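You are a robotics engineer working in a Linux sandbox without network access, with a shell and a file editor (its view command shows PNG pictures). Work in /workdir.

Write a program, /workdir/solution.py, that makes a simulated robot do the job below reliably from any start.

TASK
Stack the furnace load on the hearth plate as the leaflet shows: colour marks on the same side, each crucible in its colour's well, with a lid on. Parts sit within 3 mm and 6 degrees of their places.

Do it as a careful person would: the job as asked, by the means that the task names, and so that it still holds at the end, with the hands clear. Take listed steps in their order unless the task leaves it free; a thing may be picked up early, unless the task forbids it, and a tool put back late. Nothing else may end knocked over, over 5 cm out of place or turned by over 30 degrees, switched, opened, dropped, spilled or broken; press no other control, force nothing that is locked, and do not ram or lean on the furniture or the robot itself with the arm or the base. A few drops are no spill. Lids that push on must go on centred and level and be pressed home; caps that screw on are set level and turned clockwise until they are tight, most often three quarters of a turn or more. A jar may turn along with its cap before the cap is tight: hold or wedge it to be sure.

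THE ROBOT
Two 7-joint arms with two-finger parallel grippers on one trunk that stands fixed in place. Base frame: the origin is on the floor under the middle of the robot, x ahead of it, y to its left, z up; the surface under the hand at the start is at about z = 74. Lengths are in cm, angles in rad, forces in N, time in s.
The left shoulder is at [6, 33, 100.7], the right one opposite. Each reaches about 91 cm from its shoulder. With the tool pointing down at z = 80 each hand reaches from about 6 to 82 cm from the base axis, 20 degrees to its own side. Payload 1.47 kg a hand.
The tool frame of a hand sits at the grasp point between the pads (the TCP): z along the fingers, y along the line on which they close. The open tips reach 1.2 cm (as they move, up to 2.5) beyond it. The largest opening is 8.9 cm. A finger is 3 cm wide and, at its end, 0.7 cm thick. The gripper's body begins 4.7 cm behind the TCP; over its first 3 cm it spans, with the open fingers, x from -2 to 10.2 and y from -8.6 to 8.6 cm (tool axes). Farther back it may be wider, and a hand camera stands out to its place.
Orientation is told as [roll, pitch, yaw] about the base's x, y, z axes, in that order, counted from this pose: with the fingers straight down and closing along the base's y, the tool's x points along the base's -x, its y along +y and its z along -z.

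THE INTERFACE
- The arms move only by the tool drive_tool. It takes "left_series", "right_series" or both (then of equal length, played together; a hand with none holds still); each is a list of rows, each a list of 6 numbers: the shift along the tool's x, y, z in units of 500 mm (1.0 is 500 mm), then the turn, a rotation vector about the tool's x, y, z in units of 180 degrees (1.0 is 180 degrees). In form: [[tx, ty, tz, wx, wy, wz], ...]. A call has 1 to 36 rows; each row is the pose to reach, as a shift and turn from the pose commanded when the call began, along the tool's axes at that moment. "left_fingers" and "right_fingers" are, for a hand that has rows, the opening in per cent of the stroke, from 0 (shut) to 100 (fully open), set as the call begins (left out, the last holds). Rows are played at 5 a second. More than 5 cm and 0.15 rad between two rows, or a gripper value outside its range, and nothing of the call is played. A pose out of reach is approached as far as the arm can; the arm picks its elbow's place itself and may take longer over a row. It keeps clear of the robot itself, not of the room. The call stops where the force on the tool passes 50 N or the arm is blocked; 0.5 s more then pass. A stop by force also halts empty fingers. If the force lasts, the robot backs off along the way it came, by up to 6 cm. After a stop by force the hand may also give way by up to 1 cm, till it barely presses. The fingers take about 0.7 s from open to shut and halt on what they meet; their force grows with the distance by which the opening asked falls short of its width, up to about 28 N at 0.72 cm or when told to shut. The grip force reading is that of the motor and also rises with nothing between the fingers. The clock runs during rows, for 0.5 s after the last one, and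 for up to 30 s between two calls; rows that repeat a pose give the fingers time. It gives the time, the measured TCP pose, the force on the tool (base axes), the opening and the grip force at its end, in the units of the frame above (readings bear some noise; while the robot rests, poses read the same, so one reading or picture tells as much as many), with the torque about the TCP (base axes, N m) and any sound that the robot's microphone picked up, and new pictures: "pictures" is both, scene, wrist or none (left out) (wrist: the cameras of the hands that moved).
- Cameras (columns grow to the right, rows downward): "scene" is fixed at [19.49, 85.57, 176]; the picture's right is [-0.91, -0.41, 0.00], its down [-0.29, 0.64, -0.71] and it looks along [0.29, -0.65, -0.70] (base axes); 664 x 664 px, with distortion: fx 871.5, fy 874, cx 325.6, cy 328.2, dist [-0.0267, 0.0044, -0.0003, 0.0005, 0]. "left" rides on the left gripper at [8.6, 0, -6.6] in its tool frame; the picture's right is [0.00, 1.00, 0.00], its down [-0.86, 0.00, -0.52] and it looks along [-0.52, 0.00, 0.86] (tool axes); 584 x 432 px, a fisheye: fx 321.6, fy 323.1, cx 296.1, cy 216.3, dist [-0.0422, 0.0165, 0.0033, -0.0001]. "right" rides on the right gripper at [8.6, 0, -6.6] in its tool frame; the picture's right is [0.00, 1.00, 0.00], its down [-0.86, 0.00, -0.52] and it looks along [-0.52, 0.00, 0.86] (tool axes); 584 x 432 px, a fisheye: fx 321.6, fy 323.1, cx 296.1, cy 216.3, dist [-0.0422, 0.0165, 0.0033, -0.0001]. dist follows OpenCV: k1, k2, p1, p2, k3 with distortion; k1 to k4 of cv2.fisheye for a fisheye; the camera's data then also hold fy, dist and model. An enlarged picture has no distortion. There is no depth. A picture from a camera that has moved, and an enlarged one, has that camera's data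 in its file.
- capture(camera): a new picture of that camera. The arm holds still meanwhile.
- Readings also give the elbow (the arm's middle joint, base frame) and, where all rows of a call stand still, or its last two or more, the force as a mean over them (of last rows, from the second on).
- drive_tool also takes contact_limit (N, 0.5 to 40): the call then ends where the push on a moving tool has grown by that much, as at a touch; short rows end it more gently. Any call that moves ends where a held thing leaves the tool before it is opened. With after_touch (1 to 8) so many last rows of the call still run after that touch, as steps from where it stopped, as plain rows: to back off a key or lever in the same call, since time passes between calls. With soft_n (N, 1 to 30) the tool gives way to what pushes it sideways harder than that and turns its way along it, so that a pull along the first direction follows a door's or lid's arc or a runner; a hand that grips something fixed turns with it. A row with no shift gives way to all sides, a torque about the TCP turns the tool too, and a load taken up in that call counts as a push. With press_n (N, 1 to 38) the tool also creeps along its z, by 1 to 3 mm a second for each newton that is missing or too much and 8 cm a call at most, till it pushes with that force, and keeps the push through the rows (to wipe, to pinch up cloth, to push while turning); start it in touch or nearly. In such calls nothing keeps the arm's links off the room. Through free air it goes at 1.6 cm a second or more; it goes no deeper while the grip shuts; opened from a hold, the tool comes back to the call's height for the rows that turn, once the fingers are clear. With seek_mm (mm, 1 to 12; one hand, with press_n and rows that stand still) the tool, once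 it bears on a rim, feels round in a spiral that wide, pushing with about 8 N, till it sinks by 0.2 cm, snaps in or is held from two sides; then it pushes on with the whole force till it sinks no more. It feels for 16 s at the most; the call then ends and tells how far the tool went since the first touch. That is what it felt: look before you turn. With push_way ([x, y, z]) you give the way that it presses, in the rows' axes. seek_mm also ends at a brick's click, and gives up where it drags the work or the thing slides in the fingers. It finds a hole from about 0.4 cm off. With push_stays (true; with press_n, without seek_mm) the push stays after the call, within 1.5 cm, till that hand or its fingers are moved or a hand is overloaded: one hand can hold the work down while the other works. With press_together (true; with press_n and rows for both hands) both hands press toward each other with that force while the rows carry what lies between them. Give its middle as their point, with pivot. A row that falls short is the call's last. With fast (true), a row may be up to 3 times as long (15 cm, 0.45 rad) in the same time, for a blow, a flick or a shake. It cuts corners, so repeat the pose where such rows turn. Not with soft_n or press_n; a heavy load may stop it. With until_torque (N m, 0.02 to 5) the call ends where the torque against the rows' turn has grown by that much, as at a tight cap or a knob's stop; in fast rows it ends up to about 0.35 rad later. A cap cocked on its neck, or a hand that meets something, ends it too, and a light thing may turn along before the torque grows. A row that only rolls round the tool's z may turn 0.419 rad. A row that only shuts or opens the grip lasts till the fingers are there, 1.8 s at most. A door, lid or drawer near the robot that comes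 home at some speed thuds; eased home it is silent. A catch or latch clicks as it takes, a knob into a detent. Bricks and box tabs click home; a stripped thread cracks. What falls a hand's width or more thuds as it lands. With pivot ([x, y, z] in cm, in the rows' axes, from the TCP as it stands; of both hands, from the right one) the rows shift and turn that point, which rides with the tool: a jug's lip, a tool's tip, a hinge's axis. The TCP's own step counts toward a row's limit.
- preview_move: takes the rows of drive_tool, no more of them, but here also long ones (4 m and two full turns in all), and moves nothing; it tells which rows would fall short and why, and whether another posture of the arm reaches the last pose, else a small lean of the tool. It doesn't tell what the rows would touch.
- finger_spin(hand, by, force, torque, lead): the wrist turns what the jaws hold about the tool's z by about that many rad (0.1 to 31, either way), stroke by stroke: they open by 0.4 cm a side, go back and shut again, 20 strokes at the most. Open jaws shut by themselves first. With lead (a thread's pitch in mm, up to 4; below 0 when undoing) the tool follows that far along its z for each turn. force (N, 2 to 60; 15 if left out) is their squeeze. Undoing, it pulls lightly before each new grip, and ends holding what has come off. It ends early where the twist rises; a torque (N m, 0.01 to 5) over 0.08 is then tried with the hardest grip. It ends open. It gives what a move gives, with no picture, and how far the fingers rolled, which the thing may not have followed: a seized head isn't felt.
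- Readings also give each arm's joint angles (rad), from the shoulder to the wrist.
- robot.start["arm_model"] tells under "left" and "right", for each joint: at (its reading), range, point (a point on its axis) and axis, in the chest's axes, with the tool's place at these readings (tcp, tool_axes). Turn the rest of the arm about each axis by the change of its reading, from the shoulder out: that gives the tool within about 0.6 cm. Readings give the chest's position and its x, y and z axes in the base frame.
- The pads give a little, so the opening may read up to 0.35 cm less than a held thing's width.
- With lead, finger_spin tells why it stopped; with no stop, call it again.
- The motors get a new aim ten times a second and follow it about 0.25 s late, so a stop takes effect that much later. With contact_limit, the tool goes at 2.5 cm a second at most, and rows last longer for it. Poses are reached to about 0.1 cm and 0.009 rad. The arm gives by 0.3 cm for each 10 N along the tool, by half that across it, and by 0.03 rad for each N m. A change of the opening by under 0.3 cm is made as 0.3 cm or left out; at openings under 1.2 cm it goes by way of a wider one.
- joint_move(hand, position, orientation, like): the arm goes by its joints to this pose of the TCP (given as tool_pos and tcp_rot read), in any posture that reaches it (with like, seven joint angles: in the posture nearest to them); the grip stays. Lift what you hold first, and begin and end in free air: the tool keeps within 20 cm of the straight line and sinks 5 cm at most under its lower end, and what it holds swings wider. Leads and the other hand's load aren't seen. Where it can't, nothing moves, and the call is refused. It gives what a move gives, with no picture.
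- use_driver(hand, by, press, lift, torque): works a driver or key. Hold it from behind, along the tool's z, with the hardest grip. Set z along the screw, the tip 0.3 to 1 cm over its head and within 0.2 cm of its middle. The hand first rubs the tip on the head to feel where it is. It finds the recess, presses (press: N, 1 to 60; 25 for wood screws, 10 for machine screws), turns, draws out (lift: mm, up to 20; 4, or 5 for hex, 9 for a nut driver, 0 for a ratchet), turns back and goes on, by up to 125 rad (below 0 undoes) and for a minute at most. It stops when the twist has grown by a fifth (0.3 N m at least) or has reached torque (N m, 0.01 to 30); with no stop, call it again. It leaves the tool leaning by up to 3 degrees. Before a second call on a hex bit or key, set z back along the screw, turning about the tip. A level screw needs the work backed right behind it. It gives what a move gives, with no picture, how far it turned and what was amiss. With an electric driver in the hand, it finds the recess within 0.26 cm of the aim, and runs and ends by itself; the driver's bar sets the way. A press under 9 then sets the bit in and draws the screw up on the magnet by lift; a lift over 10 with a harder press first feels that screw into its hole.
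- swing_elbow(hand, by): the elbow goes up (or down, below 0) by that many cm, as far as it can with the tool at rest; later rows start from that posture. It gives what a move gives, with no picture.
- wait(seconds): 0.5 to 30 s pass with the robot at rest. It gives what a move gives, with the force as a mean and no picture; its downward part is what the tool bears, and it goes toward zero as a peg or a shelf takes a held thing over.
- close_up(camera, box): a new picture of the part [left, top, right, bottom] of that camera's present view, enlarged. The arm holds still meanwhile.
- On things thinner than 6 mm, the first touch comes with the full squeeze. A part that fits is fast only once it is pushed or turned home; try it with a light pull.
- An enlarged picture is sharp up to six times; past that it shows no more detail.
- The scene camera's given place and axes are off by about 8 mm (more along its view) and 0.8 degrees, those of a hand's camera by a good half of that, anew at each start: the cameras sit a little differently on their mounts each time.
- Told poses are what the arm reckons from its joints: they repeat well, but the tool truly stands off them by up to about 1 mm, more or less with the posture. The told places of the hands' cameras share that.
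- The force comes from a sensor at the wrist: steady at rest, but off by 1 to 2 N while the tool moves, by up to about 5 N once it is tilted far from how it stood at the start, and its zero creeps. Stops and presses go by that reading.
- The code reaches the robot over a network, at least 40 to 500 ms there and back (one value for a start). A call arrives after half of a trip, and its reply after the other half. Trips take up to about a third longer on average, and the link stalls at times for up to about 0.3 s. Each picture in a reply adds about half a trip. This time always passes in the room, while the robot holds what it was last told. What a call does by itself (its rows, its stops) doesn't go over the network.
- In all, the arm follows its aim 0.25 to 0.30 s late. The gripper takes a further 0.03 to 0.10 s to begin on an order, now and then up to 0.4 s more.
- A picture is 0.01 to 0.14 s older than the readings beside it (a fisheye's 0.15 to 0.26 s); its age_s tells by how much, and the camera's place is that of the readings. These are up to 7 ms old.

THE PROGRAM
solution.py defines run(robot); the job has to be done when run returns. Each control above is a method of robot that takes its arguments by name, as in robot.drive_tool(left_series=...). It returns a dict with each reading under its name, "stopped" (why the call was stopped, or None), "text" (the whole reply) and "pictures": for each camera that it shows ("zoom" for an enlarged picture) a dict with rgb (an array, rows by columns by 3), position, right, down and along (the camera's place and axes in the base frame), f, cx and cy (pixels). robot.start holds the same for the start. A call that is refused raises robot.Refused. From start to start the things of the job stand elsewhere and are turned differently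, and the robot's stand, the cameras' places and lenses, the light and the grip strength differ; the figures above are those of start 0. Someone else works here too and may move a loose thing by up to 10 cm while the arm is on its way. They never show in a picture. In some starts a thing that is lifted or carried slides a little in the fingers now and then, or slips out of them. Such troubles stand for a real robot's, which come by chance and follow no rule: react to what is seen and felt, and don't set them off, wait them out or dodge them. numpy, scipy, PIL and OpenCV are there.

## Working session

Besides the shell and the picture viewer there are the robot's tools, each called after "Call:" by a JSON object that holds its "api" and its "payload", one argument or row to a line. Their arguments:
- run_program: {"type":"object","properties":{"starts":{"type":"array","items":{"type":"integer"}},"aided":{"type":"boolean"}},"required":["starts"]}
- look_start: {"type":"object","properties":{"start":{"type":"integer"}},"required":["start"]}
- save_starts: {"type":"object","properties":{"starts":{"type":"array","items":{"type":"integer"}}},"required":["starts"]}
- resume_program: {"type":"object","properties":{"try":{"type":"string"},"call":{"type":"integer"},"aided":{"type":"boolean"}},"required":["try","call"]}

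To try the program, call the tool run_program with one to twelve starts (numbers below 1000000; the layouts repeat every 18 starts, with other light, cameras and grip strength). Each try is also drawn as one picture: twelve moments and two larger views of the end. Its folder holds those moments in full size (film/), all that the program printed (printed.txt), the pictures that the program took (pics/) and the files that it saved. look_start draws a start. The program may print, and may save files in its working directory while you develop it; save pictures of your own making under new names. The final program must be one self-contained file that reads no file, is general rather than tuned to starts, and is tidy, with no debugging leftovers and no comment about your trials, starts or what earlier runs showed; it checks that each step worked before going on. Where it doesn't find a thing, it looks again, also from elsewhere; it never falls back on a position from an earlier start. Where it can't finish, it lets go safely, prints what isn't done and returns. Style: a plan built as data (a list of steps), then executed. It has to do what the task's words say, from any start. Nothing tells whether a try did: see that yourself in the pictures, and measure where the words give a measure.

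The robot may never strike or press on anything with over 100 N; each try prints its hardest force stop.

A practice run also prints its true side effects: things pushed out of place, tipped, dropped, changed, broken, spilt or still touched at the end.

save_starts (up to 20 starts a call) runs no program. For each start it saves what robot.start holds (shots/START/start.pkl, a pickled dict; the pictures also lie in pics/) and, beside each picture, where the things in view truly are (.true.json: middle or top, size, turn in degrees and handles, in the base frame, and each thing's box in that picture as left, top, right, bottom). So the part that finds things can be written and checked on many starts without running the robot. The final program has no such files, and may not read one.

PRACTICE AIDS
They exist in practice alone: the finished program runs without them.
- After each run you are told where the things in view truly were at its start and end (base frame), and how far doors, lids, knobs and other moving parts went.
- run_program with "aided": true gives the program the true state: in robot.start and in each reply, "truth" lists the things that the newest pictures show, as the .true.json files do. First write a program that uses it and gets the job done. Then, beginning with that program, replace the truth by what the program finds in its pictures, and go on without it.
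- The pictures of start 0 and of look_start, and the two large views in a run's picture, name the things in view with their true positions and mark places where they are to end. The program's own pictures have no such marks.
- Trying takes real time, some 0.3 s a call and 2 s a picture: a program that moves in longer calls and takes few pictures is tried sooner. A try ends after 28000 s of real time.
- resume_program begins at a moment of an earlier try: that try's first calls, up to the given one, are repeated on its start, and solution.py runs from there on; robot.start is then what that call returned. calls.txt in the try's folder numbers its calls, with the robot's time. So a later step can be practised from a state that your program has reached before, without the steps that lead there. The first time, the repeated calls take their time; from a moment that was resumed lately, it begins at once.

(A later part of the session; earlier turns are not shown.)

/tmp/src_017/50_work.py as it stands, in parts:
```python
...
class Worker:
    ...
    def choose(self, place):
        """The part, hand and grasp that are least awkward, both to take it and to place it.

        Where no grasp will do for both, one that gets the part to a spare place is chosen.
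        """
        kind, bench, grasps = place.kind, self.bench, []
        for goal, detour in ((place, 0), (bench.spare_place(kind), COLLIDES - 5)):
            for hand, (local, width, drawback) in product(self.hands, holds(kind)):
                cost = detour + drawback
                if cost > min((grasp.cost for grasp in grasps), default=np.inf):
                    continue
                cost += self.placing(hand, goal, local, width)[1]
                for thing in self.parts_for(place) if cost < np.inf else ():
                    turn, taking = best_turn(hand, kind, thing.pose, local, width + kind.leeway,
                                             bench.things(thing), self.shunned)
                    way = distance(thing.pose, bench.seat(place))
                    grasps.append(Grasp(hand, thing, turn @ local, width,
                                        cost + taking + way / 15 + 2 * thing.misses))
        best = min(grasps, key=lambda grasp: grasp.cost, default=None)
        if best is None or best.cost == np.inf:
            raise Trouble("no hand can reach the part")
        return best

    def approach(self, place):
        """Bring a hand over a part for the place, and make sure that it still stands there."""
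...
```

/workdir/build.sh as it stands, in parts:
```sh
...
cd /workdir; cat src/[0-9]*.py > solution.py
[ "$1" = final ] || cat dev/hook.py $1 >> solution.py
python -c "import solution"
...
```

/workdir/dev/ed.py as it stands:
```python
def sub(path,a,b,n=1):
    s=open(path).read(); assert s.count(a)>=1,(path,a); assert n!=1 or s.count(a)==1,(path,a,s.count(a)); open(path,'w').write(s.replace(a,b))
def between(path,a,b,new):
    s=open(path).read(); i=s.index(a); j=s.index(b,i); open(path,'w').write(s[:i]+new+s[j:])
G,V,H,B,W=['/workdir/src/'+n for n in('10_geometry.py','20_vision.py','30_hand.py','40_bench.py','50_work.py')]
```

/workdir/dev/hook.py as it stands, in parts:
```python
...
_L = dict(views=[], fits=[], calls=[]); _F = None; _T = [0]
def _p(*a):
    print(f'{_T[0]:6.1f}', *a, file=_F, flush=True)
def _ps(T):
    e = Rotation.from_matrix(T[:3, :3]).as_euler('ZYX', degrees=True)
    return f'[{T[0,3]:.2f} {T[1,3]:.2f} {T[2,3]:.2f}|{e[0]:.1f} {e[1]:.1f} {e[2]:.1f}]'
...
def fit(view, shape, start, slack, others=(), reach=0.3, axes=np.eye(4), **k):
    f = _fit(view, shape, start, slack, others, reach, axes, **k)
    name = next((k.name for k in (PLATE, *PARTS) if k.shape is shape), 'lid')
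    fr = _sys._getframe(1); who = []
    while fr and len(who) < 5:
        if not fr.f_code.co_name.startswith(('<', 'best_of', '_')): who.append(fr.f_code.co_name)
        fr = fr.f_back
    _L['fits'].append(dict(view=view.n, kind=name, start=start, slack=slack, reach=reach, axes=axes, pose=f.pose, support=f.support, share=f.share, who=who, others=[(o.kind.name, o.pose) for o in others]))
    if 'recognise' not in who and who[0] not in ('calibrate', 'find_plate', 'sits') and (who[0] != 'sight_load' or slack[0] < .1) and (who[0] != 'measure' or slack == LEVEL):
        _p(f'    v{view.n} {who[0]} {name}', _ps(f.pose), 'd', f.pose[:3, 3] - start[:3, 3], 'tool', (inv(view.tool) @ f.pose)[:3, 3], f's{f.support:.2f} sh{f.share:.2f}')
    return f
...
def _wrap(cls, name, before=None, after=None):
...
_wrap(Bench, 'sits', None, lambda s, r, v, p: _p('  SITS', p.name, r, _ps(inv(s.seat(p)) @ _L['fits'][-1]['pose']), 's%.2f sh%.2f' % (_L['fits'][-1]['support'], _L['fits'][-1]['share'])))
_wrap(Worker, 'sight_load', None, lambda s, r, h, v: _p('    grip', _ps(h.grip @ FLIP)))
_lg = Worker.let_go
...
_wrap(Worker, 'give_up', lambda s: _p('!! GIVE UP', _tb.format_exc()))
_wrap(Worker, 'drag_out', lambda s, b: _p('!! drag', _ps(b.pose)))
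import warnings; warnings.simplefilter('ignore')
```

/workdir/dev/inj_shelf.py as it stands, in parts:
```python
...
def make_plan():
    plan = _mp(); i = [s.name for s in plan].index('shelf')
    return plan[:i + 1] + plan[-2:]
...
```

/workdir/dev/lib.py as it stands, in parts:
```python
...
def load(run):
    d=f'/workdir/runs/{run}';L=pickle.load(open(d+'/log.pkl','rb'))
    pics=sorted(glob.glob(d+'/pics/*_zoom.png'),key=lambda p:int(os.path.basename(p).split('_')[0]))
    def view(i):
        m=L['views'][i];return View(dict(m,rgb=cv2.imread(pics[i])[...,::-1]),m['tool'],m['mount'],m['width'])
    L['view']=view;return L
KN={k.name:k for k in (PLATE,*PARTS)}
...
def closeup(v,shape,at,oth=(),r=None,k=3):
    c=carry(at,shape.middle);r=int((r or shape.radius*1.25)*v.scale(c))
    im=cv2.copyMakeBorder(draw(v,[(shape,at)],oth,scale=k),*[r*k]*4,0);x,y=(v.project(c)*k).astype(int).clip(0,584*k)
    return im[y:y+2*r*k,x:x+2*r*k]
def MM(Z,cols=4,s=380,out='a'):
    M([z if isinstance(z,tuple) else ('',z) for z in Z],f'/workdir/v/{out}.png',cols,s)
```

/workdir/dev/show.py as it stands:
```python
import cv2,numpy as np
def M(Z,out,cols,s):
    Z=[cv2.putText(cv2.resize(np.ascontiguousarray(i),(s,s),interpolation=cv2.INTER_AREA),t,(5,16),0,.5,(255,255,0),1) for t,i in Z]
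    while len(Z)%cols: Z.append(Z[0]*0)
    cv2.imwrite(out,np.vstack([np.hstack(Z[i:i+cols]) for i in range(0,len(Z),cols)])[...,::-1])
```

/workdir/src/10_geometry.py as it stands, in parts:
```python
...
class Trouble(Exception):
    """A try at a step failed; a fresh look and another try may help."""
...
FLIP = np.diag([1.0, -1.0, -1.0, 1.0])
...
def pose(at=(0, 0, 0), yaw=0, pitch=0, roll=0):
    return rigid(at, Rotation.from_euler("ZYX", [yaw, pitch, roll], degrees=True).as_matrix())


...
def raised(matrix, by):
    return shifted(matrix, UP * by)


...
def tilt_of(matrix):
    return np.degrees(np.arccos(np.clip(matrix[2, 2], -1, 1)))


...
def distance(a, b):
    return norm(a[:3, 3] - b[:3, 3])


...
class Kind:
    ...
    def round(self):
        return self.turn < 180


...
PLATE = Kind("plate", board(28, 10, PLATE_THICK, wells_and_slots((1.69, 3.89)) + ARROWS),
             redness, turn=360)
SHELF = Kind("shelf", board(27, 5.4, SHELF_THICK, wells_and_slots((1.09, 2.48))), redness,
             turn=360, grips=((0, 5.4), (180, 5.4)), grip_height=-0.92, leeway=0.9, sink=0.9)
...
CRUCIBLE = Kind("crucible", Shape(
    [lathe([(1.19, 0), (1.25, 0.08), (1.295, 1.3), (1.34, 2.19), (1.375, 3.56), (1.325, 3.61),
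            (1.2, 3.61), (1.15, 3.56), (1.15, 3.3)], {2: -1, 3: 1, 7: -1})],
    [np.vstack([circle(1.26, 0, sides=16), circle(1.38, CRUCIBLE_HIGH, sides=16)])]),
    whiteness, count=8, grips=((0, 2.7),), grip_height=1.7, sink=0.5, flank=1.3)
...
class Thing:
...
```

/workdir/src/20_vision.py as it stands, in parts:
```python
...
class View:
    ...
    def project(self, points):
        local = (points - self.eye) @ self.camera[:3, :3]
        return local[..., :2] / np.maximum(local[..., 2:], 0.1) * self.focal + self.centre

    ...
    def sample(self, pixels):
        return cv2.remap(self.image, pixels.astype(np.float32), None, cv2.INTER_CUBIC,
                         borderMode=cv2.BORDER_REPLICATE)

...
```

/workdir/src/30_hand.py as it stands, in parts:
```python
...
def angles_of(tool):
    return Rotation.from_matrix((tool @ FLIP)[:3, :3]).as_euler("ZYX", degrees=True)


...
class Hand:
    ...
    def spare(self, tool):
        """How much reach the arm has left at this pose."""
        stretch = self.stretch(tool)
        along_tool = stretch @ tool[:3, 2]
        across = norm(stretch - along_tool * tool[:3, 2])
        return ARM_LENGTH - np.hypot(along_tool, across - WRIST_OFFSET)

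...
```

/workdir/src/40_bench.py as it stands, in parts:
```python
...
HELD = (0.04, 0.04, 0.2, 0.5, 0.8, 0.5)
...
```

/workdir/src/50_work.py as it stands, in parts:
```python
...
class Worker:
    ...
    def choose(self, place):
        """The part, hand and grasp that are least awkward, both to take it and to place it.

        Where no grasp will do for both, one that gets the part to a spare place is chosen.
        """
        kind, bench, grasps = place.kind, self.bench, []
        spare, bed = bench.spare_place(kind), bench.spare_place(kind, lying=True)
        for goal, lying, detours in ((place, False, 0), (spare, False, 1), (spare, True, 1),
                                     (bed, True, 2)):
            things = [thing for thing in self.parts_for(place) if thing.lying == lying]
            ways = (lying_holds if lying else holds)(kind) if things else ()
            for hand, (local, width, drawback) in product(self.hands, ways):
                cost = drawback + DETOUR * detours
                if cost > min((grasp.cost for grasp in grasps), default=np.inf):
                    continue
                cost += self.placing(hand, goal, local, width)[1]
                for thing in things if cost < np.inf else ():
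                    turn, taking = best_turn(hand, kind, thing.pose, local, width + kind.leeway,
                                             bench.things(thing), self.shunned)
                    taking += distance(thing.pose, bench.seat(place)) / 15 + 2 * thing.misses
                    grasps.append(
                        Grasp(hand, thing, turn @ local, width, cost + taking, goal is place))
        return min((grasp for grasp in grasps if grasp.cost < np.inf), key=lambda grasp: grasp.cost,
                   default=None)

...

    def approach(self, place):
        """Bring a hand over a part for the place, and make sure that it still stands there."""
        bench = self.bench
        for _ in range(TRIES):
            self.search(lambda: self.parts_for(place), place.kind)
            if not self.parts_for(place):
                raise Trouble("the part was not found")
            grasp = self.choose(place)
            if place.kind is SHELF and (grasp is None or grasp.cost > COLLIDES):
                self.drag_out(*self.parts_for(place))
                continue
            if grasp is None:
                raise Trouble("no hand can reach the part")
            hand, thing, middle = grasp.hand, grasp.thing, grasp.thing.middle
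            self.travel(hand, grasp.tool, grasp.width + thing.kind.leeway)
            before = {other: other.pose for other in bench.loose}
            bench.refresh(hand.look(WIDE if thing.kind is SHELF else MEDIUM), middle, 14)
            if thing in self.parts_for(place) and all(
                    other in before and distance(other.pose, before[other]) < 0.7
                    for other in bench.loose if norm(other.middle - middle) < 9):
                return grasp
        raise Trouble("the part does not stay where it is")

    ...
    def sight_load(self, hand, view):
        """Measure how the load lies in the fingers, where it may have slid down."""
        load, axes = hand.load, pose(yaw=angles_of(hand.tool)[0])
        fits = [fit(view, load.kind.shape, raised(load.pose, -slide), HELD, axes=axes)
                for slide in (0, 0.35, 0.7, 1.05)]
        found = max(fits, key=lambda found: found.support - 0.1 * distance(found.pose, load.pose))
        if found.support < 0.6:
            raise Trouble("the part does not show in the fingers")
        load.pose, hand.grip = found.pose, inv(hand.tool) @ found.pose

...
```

```bash
cd /workdir && awk '/STEP red/{f=1} f' runs/020_start5/out.txt | cut -c1-190 | head -24; awk '/STEP green/{f=1} f' runs/020_start11/out.txt | cut -c1-190 | head -16
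```

```text
 213.5 == STEP red crucible
 213.5   grasp left True [71.11 33.17 74.61|-1.4 -0.0 -0.0] tool [-1. -0. -0.] w 2.7 cost 2.0
 226.3   c98 left {'contact_limit': 4} [71.15, 33.25, 79.61] w 3.85 F [0.0, 0.3, 0.3]  
 226.3     v30 measure crucible [71.10 33.27 74.61|-0.2 0.0 -0.0] d [ 0.05 -0.04  0.07] tool [-0.06 -0.    5.  ] s0.98 sh1.00
 226.3     v30 measure crucible [71.09 33.27 74.59|-0.6 -0.0 -0.0] d [ 0.39 -0.05  0.45] tool [-0.07 -0.01  5.02] s0.97 sh1.00
 227.8   c100 left {'contact_limit': 4} [71.1, 33.28, 78.85] w 3.85 F [0.0, 0.1, 0.3]  
 229.2   c101 left {'left_fingers': 0.0} [71.11, 33.27, 78.89] w 2.63 F [0.0, 0.1, 0.9]  
 234.0     v31 sight_load crucible [57.78 13.78 84.49|-78.4 -0.0 -0.2] d [ 0.01 -0.   -0.25] tool [ 0.   -0.    4.53] s0.35 sh0.77
 234.0     v31 sight_load crucible [57.77 13.77 84.31|-78.4 -0.4 -0.0] d [ 0.   -0.01 -0.08] tool [0.01 0.01 4.71] s0.42 sh0.77
 234.0     v31 sight_load crucible [57.73 13.78 83.94|-78.4 0.4 0.1] d [-0.03 -0.   -0.1 ] tool [-0.01  0.04  5.08] s0.27 sh0.77
 234.0     v31 sight_load crucible [57.75 13.79 83.57|-78.4 0.3 -0.2] d [-0.01  0.   -0.12] tool [-0.01  0.02  5.45] s0.29 sh0.84
 234.0 !! sight_load the part does not show in the fingers
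 234.0 !! put the part does not show in the fingers
 234.0 == STEP red crucible
 235.3     v32 sight_load crucible [57.79 13.79 84.48|-78.4 -0.0 -0.1] d [ 0.   -0.01 -0.25] tool [0.   0.01 4.53] s0.32 sh0.77
 235.3     v32 sight_load crucible [57.78 13.81 84.28|-78.4 0.2 -0.2] d [-0.01  0.01 -0.11] tool [-0.02  0.01  4.73] s0.37 sh0.79
 235.3     v32 sight_load crucible [57.75 13.79 83.91|-78.4 0.3 0.0] d [-0.03 -0.01 -0.12] tool [-0.01  0.04  5.1 ] s0.31 sh0.78
 235.3     v32 sight_load crucible [57.79 13.80 83.59|-78.4 0.2 -0.2] d [ 0.   -0.   -0.09] tool [-0.01  0.01  5.42] s0.24 sh0.83
 235.3 !! sight_load the part does not show in the fingers
 235.3 !! put the part does not show in the fingers
 235.3 == STEP red crucible
 235.3 !! set aside
 242.9   c108 left {'contact_limit': 4} [45.37, 7.31, 79.41] w 2.63 F [-0.1, 0.0, -0.2]  
 245.7   c109 left {'contact_limit': 4} [45.46, 7.29, 77.45] w 2.63 F [-0.2, 0.1, -0.2]  
 263.1 == STEP green crucible
 263.1   grasp left True [77.33 25.99 74.53|-1.2 -0.0 -0.0] tool [ -1. -10.  -0.] w 2.7 cost 3.7
 277.0   c115 left {'contact_limit': 4} [76.86, 25.88, 79.57] w 3.76 F [0.4, -0.1, -0.1]  
 277.0     v35 measure crucible [77.36 25.91 74.63|-3.0 -0.0 -0.0] d [0.04 0.04 0.08] tool [-0.4  -0.03  4.95] s0.95 sh1.00
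 277.0     v35 measure crucible [77.35 25.91 74.60|-2.7 -0.0 -0.0] d [0.26 0.04 0.45] tool [-0.42 -0.03  4.97] s0.87 sh1.00
 278.8   c117 left {'contact_limit': 4} [76.98, 25.93, 78.97] w 3.76 F [0.2, -0.2, -0.2]  
 280.3   c118 left {'left_fingers': 0.0} [76.98, 25.96, 78.96] w 2.64 F [0.2, -0.1, 0.1]  
 285.9     v36 sight_load crucible [63.31 -5.91 84.48|-102.6 0.2 -0.2] d [-0.02 -0.01 -0.23] tool [-0.4   0.02  4.56] s0.45 sh0.79
 285.9     v36 sight_load crucible [63.30 -5.91 84.46|-102.6 0.1 -0.2] d [-0.02 -0.    0.1 ] tool [-0.41  0.02  4.58] s0.49 sh0.80
 285.9     v36 sight_load crucible [63.26 -5.87 84.16|-102.6 0.0 -0.1] d [-0.06  0.03  0.15] tool [-0.48  0.07  4.87] s0.37 sh0.80
 285.9     v36 sight_load crucible [63.31 -5.90 83.75|-102.6 -0.0 -0.1] d [-0.01 -0.    0.09] tool [-0.54  0.01  5.27] s0.37 sh0.85
 285.9 !! sight_load the part does not show in the fingers
 285.9 !! put the part does not show in the fingers
 285.9 == STEP green crucible
 287.7     v37 sight_load crucible [63.45 -5.87 84.44|-102.5 0.4 -0.1] d [-0.01 -0.01 -0.23] tool [-0.41  0.01  4.56] s0.42 sh0.79
 287.7     v37 sight_load crucible [63.44 -5.86 84.41|-102.5 0.1 -0.1] d [-0.01  0.    0.09] tool [-0.42  0.02  4.59] s0.40 sh0.79
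```

```bash
cd /workdir && python - <<'E'
import sys; sys.path.insert(0,'dev')
from lib import *
Z=[]
for run,i in (('020_start5',31),('020_start11',36)):
    L=load(run);v=L['view'](i)
    f=[f for f in L['fits'] if f['view']==i and f['kind']=='crucible'][0]
    Z.append(closeup(v,CRUCIBLE.shape,f['start'],r=3));Z.append(closeup(v,CRUCIBLE.shape,f['pose'],r=3))
    for d in (.2,.4,.6,.8):
        g=fit(v,CRUCIBLE.shape,raised(f['start'],d),(.1,.1,.2,2,2,1));print(d,g.pose[:3,3]-f['start'][:3,3],tilt_of(g.pose),g.support)
MM(Z,4,380)
E
```

```text
0.2 [-0.008  0.193  0.49 ] 3.5492809218471706 0.45
0.4 [ 0.038 -0.002  0.712] 0.5119463191672309 1.0
0.6 [ 0.038 -0.003  0.714] 0.508759097173059 1.0
0.8 [ 0.039 -0.005  0.716] 0.5062669799346421 1.0
0.2 [0.067 0.25  0.286] 1.4813452303502574 0.42592592592592593
0.4 [0.013 0.072 0.666] 0.3592490215198057 0.9519230769230769
0.6 [0.013 0.071 0.669] 0.3587337682668069 0.9519230769230769
0.8 [0.012 0.069 0.672] 0.3694517851038348 0.9519230769230769
```

View /workdir/v/a.png

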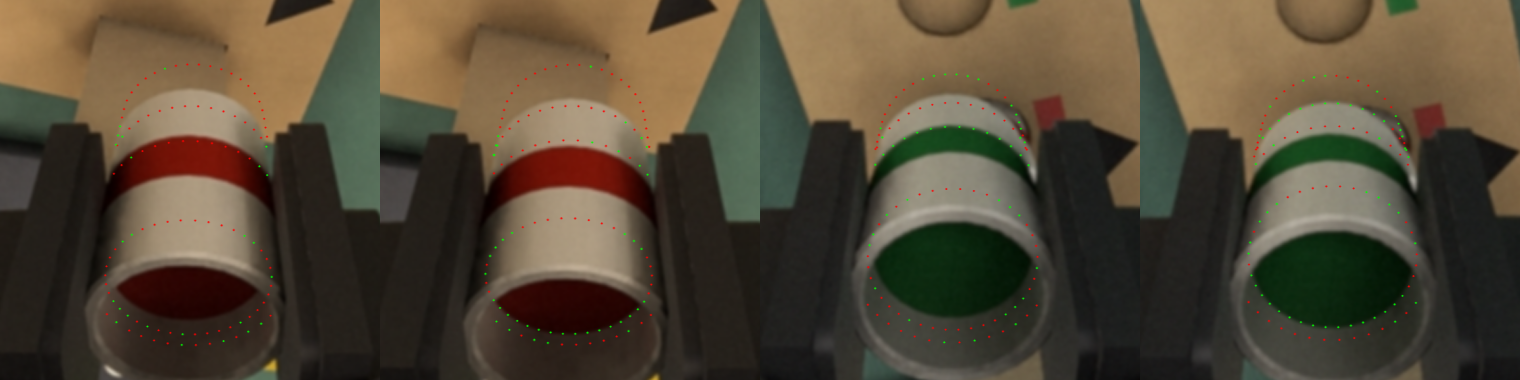

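```bash
cd /workdir && cat > /tmp/e.py <<'E'
import sys; sys.path.insert(0,'dev')
from ed import *
between(W,'''        return min((grasp for grasp in grasps if''','''    def approach''','''        best = min(grasps, key=lambda grasp: grasp.cost, default=None)
        if best is None or best.cost == np.inf:
            raise Trouble("no hand can reach the part")
        return best

''')
between(W,'''            if place.kind is SHELF and (grasp is None''','''            hand, thing, middle''','')
sub(W,'''where it may have slid down."""''','''where it may have slid up or down."""''')
sub(W,'''raised(load.pose, -slide), HELD, axes=axes)
                for slide in (0, 0.35, 0.7, 1.05)]''','''raised(load.pose, slide), HELD, axes=axes)
                for slide in np.linspace(-1.4, 1.4, 9)]''')
sub('dev/hook.py',"_wrap(Worker, 'drag_out', lambda s, b: _p('!! drag', _ps(b.pose)))\n","")
sub('dev/hook.py',"(who[0] != 'sight_load' or slack[0] < .1)","who[0] != 'sight_load'")
sub('dev/hook.py',"""_wrap(Worker, 'sight_load', None, lambda s, r, h, v: _p('    grip', _ps(h.grip @ FLIP)))""",
"""def _g0(s, h, v): s._g = h.load.pose; s._n = len(_L['fits'])
def _g1(s, r, h, v):
    F = _L['fits'][s._n:]; f = next(f for f in F if f['pose'] is h.load.pose); d = h.load.pose[:3, 3] - s._g[:3, 3]
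    _p(f'    v{v.n} grip', _ps(h.grip @ FLIP), 'd', d, 's%.2f' % f['support'], 'rival %.2f' % max([g['support'] for g in F if distance(g['pose'], f['pose']) > .2], default=0), 'SLID' if norm(d) > .2 else '')
_wrap(Worker, 'sight_load', _g0, _g1)""")
E
python /tmp/e.py; cat > dev/t44.py <<'E'
import sys; sys.path.insert(0,'dev')
from lib import *
from multiprocessing import Pool
def one(d):
    L=load(d[5:]);out=[]
    F=[f for f in L['fits'] if f['who'][0]=='sight_load']
    for i in range(0,len(F),4):
        f=F[i];v=L['view'](f['view']);k=KN[f['kind']]
        sc=lambda p,s:s-.1*distance(p,f['start'])
        old=max(F[i:i+4],key=lambda g:sc(g['pose'],g['support']))
        fs=[fit(v,k.shape,raised(f['start'],s),HELD,axes=f['axes']) for s in np.linspace(-1.4,1.4,9)]
        new=max(fs,key=lambda g:sc(g.pose,g.support))
        rival=max([sc(g.pose,g.support) for g in fs if distance(g.pose,new.pose)>.2],default=0)
        out.append((d,f['view'],k.name,distance(new.pose,old['pose']),old['support'],new.support,sc(new.pose,new.support)-rival,new.pose[2,3]-f['start'][2,3]))
    return out
R=sum(Pool(os.cpu_count()).map(one,sorted(glob.glob('runs/017*')+glob.glob('runs/020*')+glob.glob('runs/019*'))),[])
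for r in R:
    if r[3]>.12 or r[5]<.68 or r[6]<.06: print(r[:3],np.round(r[3:],2))
for k in KN:
    a=np.array([r[5:7] for r in R if r[2]==k])
    if len(a):print(k,len(a),np.percentile(a,[0,5,50],axis=0).T.round(2).tolist())
E
nproc; OMP_NUM_THREADS=1 python dev/t44.py
```

```text
2
('runs/017_start18', 19, 'prop') [0.   0.98 0.98 0.06 0.03]
('runs/017_start18', 55, 'lid') [ 0.    0.85  0.85  0.01 -0.04]
('runs/017_start18', 56, 'lid') [0.   1.   1.   0.03 0.01]
('runs/017_start18', 60, 'lid') [ 0.    0.94  0.94  0.03 -0.03]
('runs/017_start18', 65, 'lid') [0.35 0.92 1.   0.05 0.33]
('runs/017_start18', 107, 'lid') [0.   0.86 0.86 0.04 0.01]
('runs/017_start20', 16, 'prop') [ 0.    0.98  0.98  0.03 -0.72]
('runs/017_start20', 17, 'prop') [ 0.    0.93  0.93  0.02 -0.01]
('runs/017_start20', 54, 'lid') [ 0.    0.97  0.97  0.05 -0.03]
('runs/017_start20', 55, 'lid') [ 0.    0.97  0.97  0.05 -0.01]
('runs/017_start20', 59, 'lid') [ 0.    0.97  0.97  0.04 -0.01]
('runs/017_start20', 64, 'lid') [0.   0.97 0.97 0.   0.  ]
('runs/017_start20', 65, 'lid') [ 0.    1.    1.    0.03 -0.01]
('runs/017_start20', 70, 'lid') [ 0.    1.    1.    0.03 -0.  ]
('runs/017_start20', 102, 'lid') [ 0.    0.95  0.95  0.03 -0.05]
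('runs/017_start20', 103, 'lid') [0.34 0.95 1.   0.02 0.34]
('runs/017_start20', 107, 'lid') [0.39 0.94 1.   0.04 0.32]
('runs/017_start20', 108, 'lid') [ 0.    1.    1.    0.03 -0.01]
('runs/017_start20', 112, 'lid') [0.4  0.88 1.   0.08 0.38]
('runs/017_start20', 117, 'lid') [0.37 0.9  1.   0.07 0.36]
('runs/017_start21', 16, 'prop') [0.   0.98 0.98 0.05 0.06]
('runs/017_start21', 55, 'lid') [0.37 0.97 1.   0.   0.35]
('runs/017_start21', 56, 'lid') [ 0.    0.97  0.97  0.   -0.  ]
('runs/017_start21', 65, 'lid') [ 0.    0.94  0.94  0.01 -0.02]
('runs/017_start21', 66, 'lid') [0.   0.97 0.97 0.   0.  ]
('runs/017_start21', 70, 'lid') [ 0.    0.94  0.94  0.01 -0.02]
('runs/017_start21', 71, 'lid') [ 0.    1.    1.    0.03 -0.  ]
('runs/017_start21', 108, 'lid') [ 0.    1.    1.    0.03 -0.  ]
('runs/017_start21', 112, 'lid') [0.34 0.97 1.   0.01 0.32]
('runs/017_start21', 113, 'lid') [0.36 0.94 1.   0.02 0.35]
('runs/017_start21', 117, 'lid') [0.32 0.9  0.95 0.02 0.34]
('runs/017_start21', 118, 'lid') [ 0.    1.    1.    0.03 -0.01]
('runs/017_start27', 52, 'lid') [0.04 0.86 0.91 0.05 0.01]
('runs/017_start27', 57, 'lid') [0.   1.   1.   0.03 0.01]
('runs/017_start27', 103, 'lid') [0.32 0.94 1.   0.04 0.27]
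('runs/017_start27', 104, 'lid') [0.29 0.97 1.   0.   0.29]
('runs/017_start28', 59, 'lid') [ 0.    1.    1.    0.03 -0.03]
('runs/017_start30', 54, 'lid') [0.   0.97 0.97 0.04 0.  ]
('runs/017_start30', 58, 'lid') [ 0.    0.94  0.94  0.01 -0.02]
('runs/017_start30', 59, 'lid') [ 0.    0.95  0.95  0.03 -0.  ]
('runs/017_start30', 68, 'lid') [ 0.    0.97  0.97  0.05 -0.01]
('runs/017_start30', 110, 'lid') [0.38 0.88 1.   0.08 0.35]
('runs/017_start34', 51, 'lid') [ 0.    0.97  0.97  0.05 -0.03]
('runs/017_start34', 52, 'lid') [0.   0.97 0.97 0.04 0.  ]
('runs/017_start34', 57, 'lid') [0.27 0.87 0.95 0.06 0.29]
('runs/017_start34', 61, 'lid') [0.   0.97 0.97 0.04 0.01]
('runs/017_start34', 62, 'lid') [0.31 0.94 1.   0.03 0.32]
('runs/017_start34', 66, 'lid') [ 0.    0.93  0.93  0.01 -0.03]
('runs/017_start34', 67, 'lid') [0.34 0.97 1.   0.   0.32]
('runs/017_start34', 110, 'lid') [0.   0.97 0.97 0.05 0.01]
('runs/017_start34', 114, 'lid') [0.72 0.91 1.   0.02 0.71]
('runs/017_start34', 115, 'lid') [ 0.    0.94  0.94  0.02 -0.01]
('runs/017_start35', 16, 'prop') [0.   0.99 0.99 0.05 0.07]
('runs/017_start35', 53, 'lid') [ 0.    1.    1.    0.03 -0.  ]
('runs/017_start35', 62, 'lid') [ 0.    0.97  0.97  0.05 -0.04]
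('runs/017_start35', 113, 'lid') [ 0.    1.    1.    0.03 -0.03]
('runs/019_start1', 34, 'prop') [0.   0.96 0.96 0.02 0.  ]
('runs/019_start1', 66, 'lid') [0.35 0.94 1.   0.03 0.32]
('runs/019_start1', 67, 'lid') [ 0.    0.89  0.89  0.01 -0.02]
('runs/019_start1', 71, 'lid') [0.34 0.88 0.96 0.05 0.34]
('runs/019_start1', 72, 'lid') [0.33 0.9  1.   0.06 0.33]
('runs/019_start1', 76, 'lid') [0.34 0.89 1.   0.09 0.29]
('runs/019_start1', 77, 'lid') [0.21 0.95 0.97 0.   0.2 ]
('runs/019_start1', 82, 'lid') [0.33 0.94 1.   0.03 0.31]
('runs/019_start2', 58, 'lid') [ 0.    0.94  0.94  0.04 -0.02]
('runs/019_start2', 59, 'lid') [ 0.    1.    1.    0.03 -0.  ]
('runs/019_start2', 63, 'lid') [ 0.    0.97  0.97  0.   -0.03]
('runs/019_start2', 68, 'lid') [0.34 0.94 1.   0.04 0.28]
('runs/019_start2', 69, 'lid') [0.   1.   1.   0.03 0.01]
('runs/019_start3', 19, 'prop') [0.   0.98 0.98 0.06 0.01]
('runs/019_start3', 20, 'prop') [ 0.    0.95  0.95  0.03 -0.  ]
('runs/019_start3', 27, 'prop') [ 0.    0.97  0.97  0.05 -0.01]
('runs/019_start3', 63, 'lid') [ 0.    0.94  0.94  0.06 -0.03]
('runs/019_start3', 68, 'lid') [0.   0.97 0.97 0.   0.01]
('runs/019_start3', 73, 'lid') [ 0.    0.97  0.97  0.01 -0.  ]
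('runs/019_start3', 74, 'lid') [ 0.    0.93  0.93  0.04 -0.02]
('runs/019_start3', 112, 'lid') [0.37 0.89 0.95 0.03 0.37]
('runs/019_start3', 117, 'lid') [0.   0.97 0.97 0.   0.01]
('runs/019_start3', 118, 'lid') [0.37 0.97 1.   0.   0.35]
('runs/019_start3', 122, 'lid') [0.   0.94 0.94 0.02 0.  ]
('runs/020_start0', 53, 'lid') [0.36 0.96 1.   0.01 0.3 ]
('runs/020_start0', 54, 'lid') [ 0.    1.    1.    0.03 -0.  ]
('runs/020_start0', 60, 'lid') [0.   0.9  0.9  0.01 0.01]
('runs/020_start0', 69, 'lid') [0.37 0.96 1.   0.   0.35]
('runs/020_start0', 70, 'lid') [ 0.    1.    1.    0.03 -0.01]
('runs/020_start11', 16, 'prop') [0.   0.99 0.99 0.06 0.04]
('runs/020_start11', 21, 'prop') [0.   0.99 0.99 0.06 0.08]
('runs/020_start11', 36, 'crucible') [0.93 0.49 0.94 0.21 0.68]
('runs/020_start11', 37, 'crucible') [0.92 0.42 0.93 0.17 0.69]
('runs/020_start11', 61, 'lid') [0.   1.   1.   0.03 0.01]
('runs/020_start11', 66, 'lid') [0.31 0.96 1.   0.01 0.33]
('runs/020_start11', 67, 'lid') [ 0.    1.    1.    0.03 -0.  ]
('runs/020_start12', 56, 'lid') [ 0.    0.9   0.9   0.03 -0.  ]
('runs/020_start12', 61, 'lid') [0.36 0.88 0.95 0.03 0.35]
('runs/020_start12', 70, 'lid') [0.33 0.97 1.   0.01 0.28]
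('runs/020_start12', 71, 'lid') [ 0.    0.97  0.97  0.   -0.  ]
('runs/020_start2', 52, 'lid') [ 0.    0.94  0.94  0.05 -0.02]
('runs/020_start2', 57, 'lid') [ 0.    0.97  0.97  0.04 -0.06]
('runs/020_start2', 62, 'lid') [ 0.    0.97  0.97  0.   -0.01]
('runs/020_start2', 63, 'lid') [0.   1.   1.   0.03 0.  ]
('runs/020_start2', 67, 'lid') [ 0.    1.    1.    0.03 -0.03]
('runs/020_start2', 68, 'lid') [ 0.    1.    1.    0.03 -0.01]
('runs/020_start4', 54, 'lid') [ 0.    1.    1.    0.03 -0.01]
('runs/020_start4', 55, 'lid') [ 0.    1.    1.    0.03 -0.01]
('runs/020_start4', 65, 'lid') [0.36 0.96 1.   0.   0.34]
('runs/020_start4', 70, 'lid') [0.32 0.93 1.   0.04 0.33]
('runs/020_start5', 31, 'crucible') [1.15 0.42 1.   0.55 0.71]
('runs/020_start5', 32, 'crucible') [1.17 0.37 1.   0.61 0.71]
('runs/020_start5', 62, 'lid') [ 0.    1.    1.    0.06 -0.02]
('runs/020_start5', 63, 'lid') [ 0.    1.    1.    0.03 -0.01]
('runs/020_start5', 67, 'lid') [ 0.    1.    1.    0.03 -0.  ]
('runs/020_start5', 68, 'lid') [0.   1.   1.   0.03 0.  ]
('runs/020_start5', 74, 'lid') [ 0.    1.    1.    0.03 -0.02]
('runs/020_start5', 75, 'lid') [0.   1.   1.   0.03 0.  ]
shelf 18 [[0.75, 0.8, 0.86], [0.14, 0.17, 0.43]]
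prop 70 [[0.93, 0.93, 0.98], [0.02, 0.04, 0.11]]
crucible 212 [[0.84, 0.89, 0.97], [0.15, 0.48, 0.6]]
lid 208 [[0.85, 0.9, 1.0], [0.0, 0.0, 0.08]]
ring 34 [[0.75, 0.81, 0.91], [0.27, 0.32, 0.46]]
```

```bash
cd /workdir && cat > /tmp/e.py <<'E'
import sys; sys.path.insert(0,'dev')
from ed import *
between(W,'''        fits = [fit(view, load.kind.shape, raised(load.pose, slide)''','''        if found.support < 0.6:''','''        fits = []
        for slides in ((0, -0.35, -0.7, -1.05), (0.4, 0.8, 1.2, -1.4)):
            fits += [fit(view, load.kind.shape, raised(load.pose, slide), HELD, axes=axes)
                     for slide in slides]
            found = max(fits, key=lambda found: found.support - 0.1 * distance(found.pose, load.pose))
            if found.support > 0.75:
                break
''')
E
python /tmp/e.py; cat > dev/t45.py <<'E'
import sys; sys.path.insert(0,'dev')
from lib import *
import json
S=pickle.load(open(glob.glob('shots/*/start.pkl')[0],'rb'))
class R: start=S
w=Worker(R);b=w.bench;b.table=74.1
for py in (-8.3,-1.8,5):
  b.built={'plate':Thing(PLATE,pose((63.5,py,76.1),-90))}
  pl=[s.arguments[0] for s in make_plan() if s.name=='shelf'][0]
  for x in (76.5,77,77.5,78,79,80):
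    o=[]
    for roll in (0,-8):
        b.loose=[Thing(SHELF,pose((x,py,75.7),-90,0,roll))]
        try: g=w.choose(pl);o.append((g.hand.name,angles_of(g.tool).round().tolist(),round(g.cost,1),round(g.hand.spare(g.tool),1)))
        except Trouble: o.append(None)
    print(py,x,o)
E
python dev/t45.py
```

```text
-8.3 76.5 [('right', [90.0, -30.0, 0.0], np.float64(7.1), np.float64(1.0)), None]
-8.3 77 [('right', [90.0, -30.0, 0.0], np.float64(9.3), np.float64(0.8)), None]
-8.3 77.5 [('right', [90.0, -40.0, 0.0], np.float64(11.4), np.float64(0.5)), None]
-8.3 78 [None, None]
-8.3 79 [None, None]
-8.3 80 [None, None]
-1.8 76.5 [('right', [90.0, -40.0, 0.0], np.float64(11.1), np.float64(0.5)), None]
-1.8 77 [None, None]
-1.8 77.5 [None, None]
-1.8 78 [None, None]
-1.8 79 [None, None]
-1.8 80 [None, None]
5 76.5 [('left', [-90.0, -30.0, -0.0], np.float64(9.2), np.float64(0.8)), None]
5 77 [('left', [-90.0, -40.0, -0.0], np.float64(10.3), np.float64(0.4)), None]
5 77.5 [None, None]
5 78 [None, None]
5 79 [None, None]
5 80 [None, None]
```

```bash
cd /workdir && python - <<'E'
import sys; sys.path.insert(0,'dev')
from lib import *
L=load('019_start2')
Z=[]
for i,z in ((80,74.9),(79,74.9),(79,74.5)):
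    v=L['view'](i)
    xs=np.arange(64,79,.025);ys=np.arange(-14,1,.025)
    P=np.stack(np.meshgrid(xs,ys,z),-1)[:,:,0]
    im=(v.sample(v.project(P))*1.6).clip(0,255).astype(np.uint8)
    for x in range(64,79): cv2.line(im,((x-64)*40,0),((x-64)*40,25),(0,255,255),1);cv2.putText(im,str(x),((x-64)*40+2,40),0,.45,(0,255,255))
    Z.append(im)
MM(Z,3,520)
E
cat shots/2/pics/*scene*.true.json 2>/dev/null | head -c 100; grep -h "shelf(" runs/01[5-7]*/out.txt | cut -c1-120
```

```text
{"time_s": 0.0, "things": [{"name": "hearth plate", "centre": [59.3, 3.8, 75.5], "size": [28.0, 10.0  68.8   v11 refresh gone new shelf(71.5,-2.9,t0) leaflet(84.8,-2.7,t60) red(72.4,17.5,t0) black(69.7,23.3,t0) lid(69.7,
  72.3   v11 refresh gone new shelf(76.5,-8.0,t0) leaflet(89.9,-7.7,t59) prop(71.3,23.2,t0) black(63.8,13.1,t0) red(71.6
  67.3   v11 refresh gone new shelf(76.5,-12.9,t0) leaflet(90.1,-12.8,t60) prop(75.9,20.9,t0) green(61.7,19.7,t0) red(76
  72.1   v11 refresh gone new shelf(71.5,7.1,t0) leaflet(84.9,7.0,t59) purple(58.4,-20.7,t0) blue(58.8,-14.3,t0) orange(
  75.5   v11 refresh gone new shelf(71.5,-8.0,t0) leaflet(85.0,-7.7,t59) red(63.4,18.7,t0) pink(58.1,13.1,t0) black(53.2
  71.0   v11 refresh gone new shelf(76.4,2.1,t0) leaflet(89.7,2.1,t60) black(65.9,22.7,t0) purple(62.9,-24.5,t0) red(58.
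  69.6   v11 refresh gone new shelf(71.6,-3.0,t0) leaflet(84.8,-2.9,t60) red(70.1,16.8,t0) black(65.2,22.4,t0) blue(59.4
  68.1   v11 refresh gone new shelf(69.9,7.2,t0) leaflet(83.9,7.0,t60) blue(58.8,-14.4,t0) purple(58.9,-20.8,t0) orange(
 559.3   v79 refresh gone new shelf(70.3,7.2,t0)
  70.4   v11 refresh gone new shelf(71.5,2.1,t0) leaflet(84.7,2.1,t60) blue(57.6,-20.1,t0) lid(63.9,-19.9,t0) lid(70.1,-
  68.9   v11 refresh gone new shelf(75.1,-2.1,t0) leaflet(89.9,-1.7,t60) green(58.6,24.5,t0) blue(63.9,-24.4,t0) red(70.
  70.6   v11 refresh gone new shelf(69.7,-8.6,t0) leaflet(84.9,-7.7,t59) prop(73.7,21.5,t0) black(58.9,18.7,t0) red(53.6
  68.4   v11 refresh gone new shelf(71.3,-12.7,t0) leaflet(84.8,-12.4,t60) prop(70.8,20.7,t0) green(64.6,8.1,t0) pink(60
  95.8   v11 refresh gone new shelf(71.5,-3.0,t0) leaflet(84.8,-2.9,t60) black(69.7,23.0,t0) red(72.7,17.6,t0) lid(69.6,
  86.1   v11 refresh gone new shelf(76.5,2.0,t0) leaflet(89.8,2.0,t60) black(66.1,22.9,t0) purple(62.9,-24.5,t0) blue(63
  77.7   v11 refresh gone new shelf(71.3,-2.1,t0) leaflet(84.7,-2.9,t60) blue(58.6,-24.5,t0) red(70.5,17.9,t0) pink(59.3
  75.4   v11 refresh gone new shelf(71.5,2.0,t0) leaflet(84.7,2.1,t60) black(58.7,23.1,t0) blue(57.9,-20.0,t0) lid(70.3,
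  79.0   v11 refresh gone new shelf(71.4,-3.1,t0) leaflet(84.7,-3.0,t60) blue(56.6,-23.1,t0) black(64.7,16.5,t0) red(57.
  80.1   v11 refresh gone new shelf(71.6,-12.9,t0) leaflet(85.0,-12.8,t60) prop(71.4,20.7,t0) pink(60.7,15.0,t0) red(71.
  72.8   v11 refresh gone new shelf(71.5,-2.9,t0) leaflet(84.7,-3.0,t60) red(72.6,17.4,t0) black(69.8,23.1,t0) lid(69.4,
 504.4   v76 refresh gone new shelf(71.5,-3.1,t0)
  68.9   v11 refresh gone new shelf(76.6,-2.9,t0) leaflet(89.8,-2.7,t60) black(58.3,22.2,t0) blue(64.7,-24.0,t0) lid(70.
  83.0   v11 refresh gone new shelf(69.3,-3.6,t0) leaflet(84.7,-2.8,t60) red(73.3,24.2,t0) lid(70.7,-24.6,t0) lid(64.5,-
  74.8   v11 refresh gone new shelf(76.4,2.1,t0) leaflet(89.7,2.2,t60) blue(63.7,-18.2,t0) purple(63.0,-24.6,t0) black(6
 515.4   v74 refresh gone black(65.9,22.5,t0) new shelf(76.7,2.1,t0) lid(66.0,24.5,t0)
```

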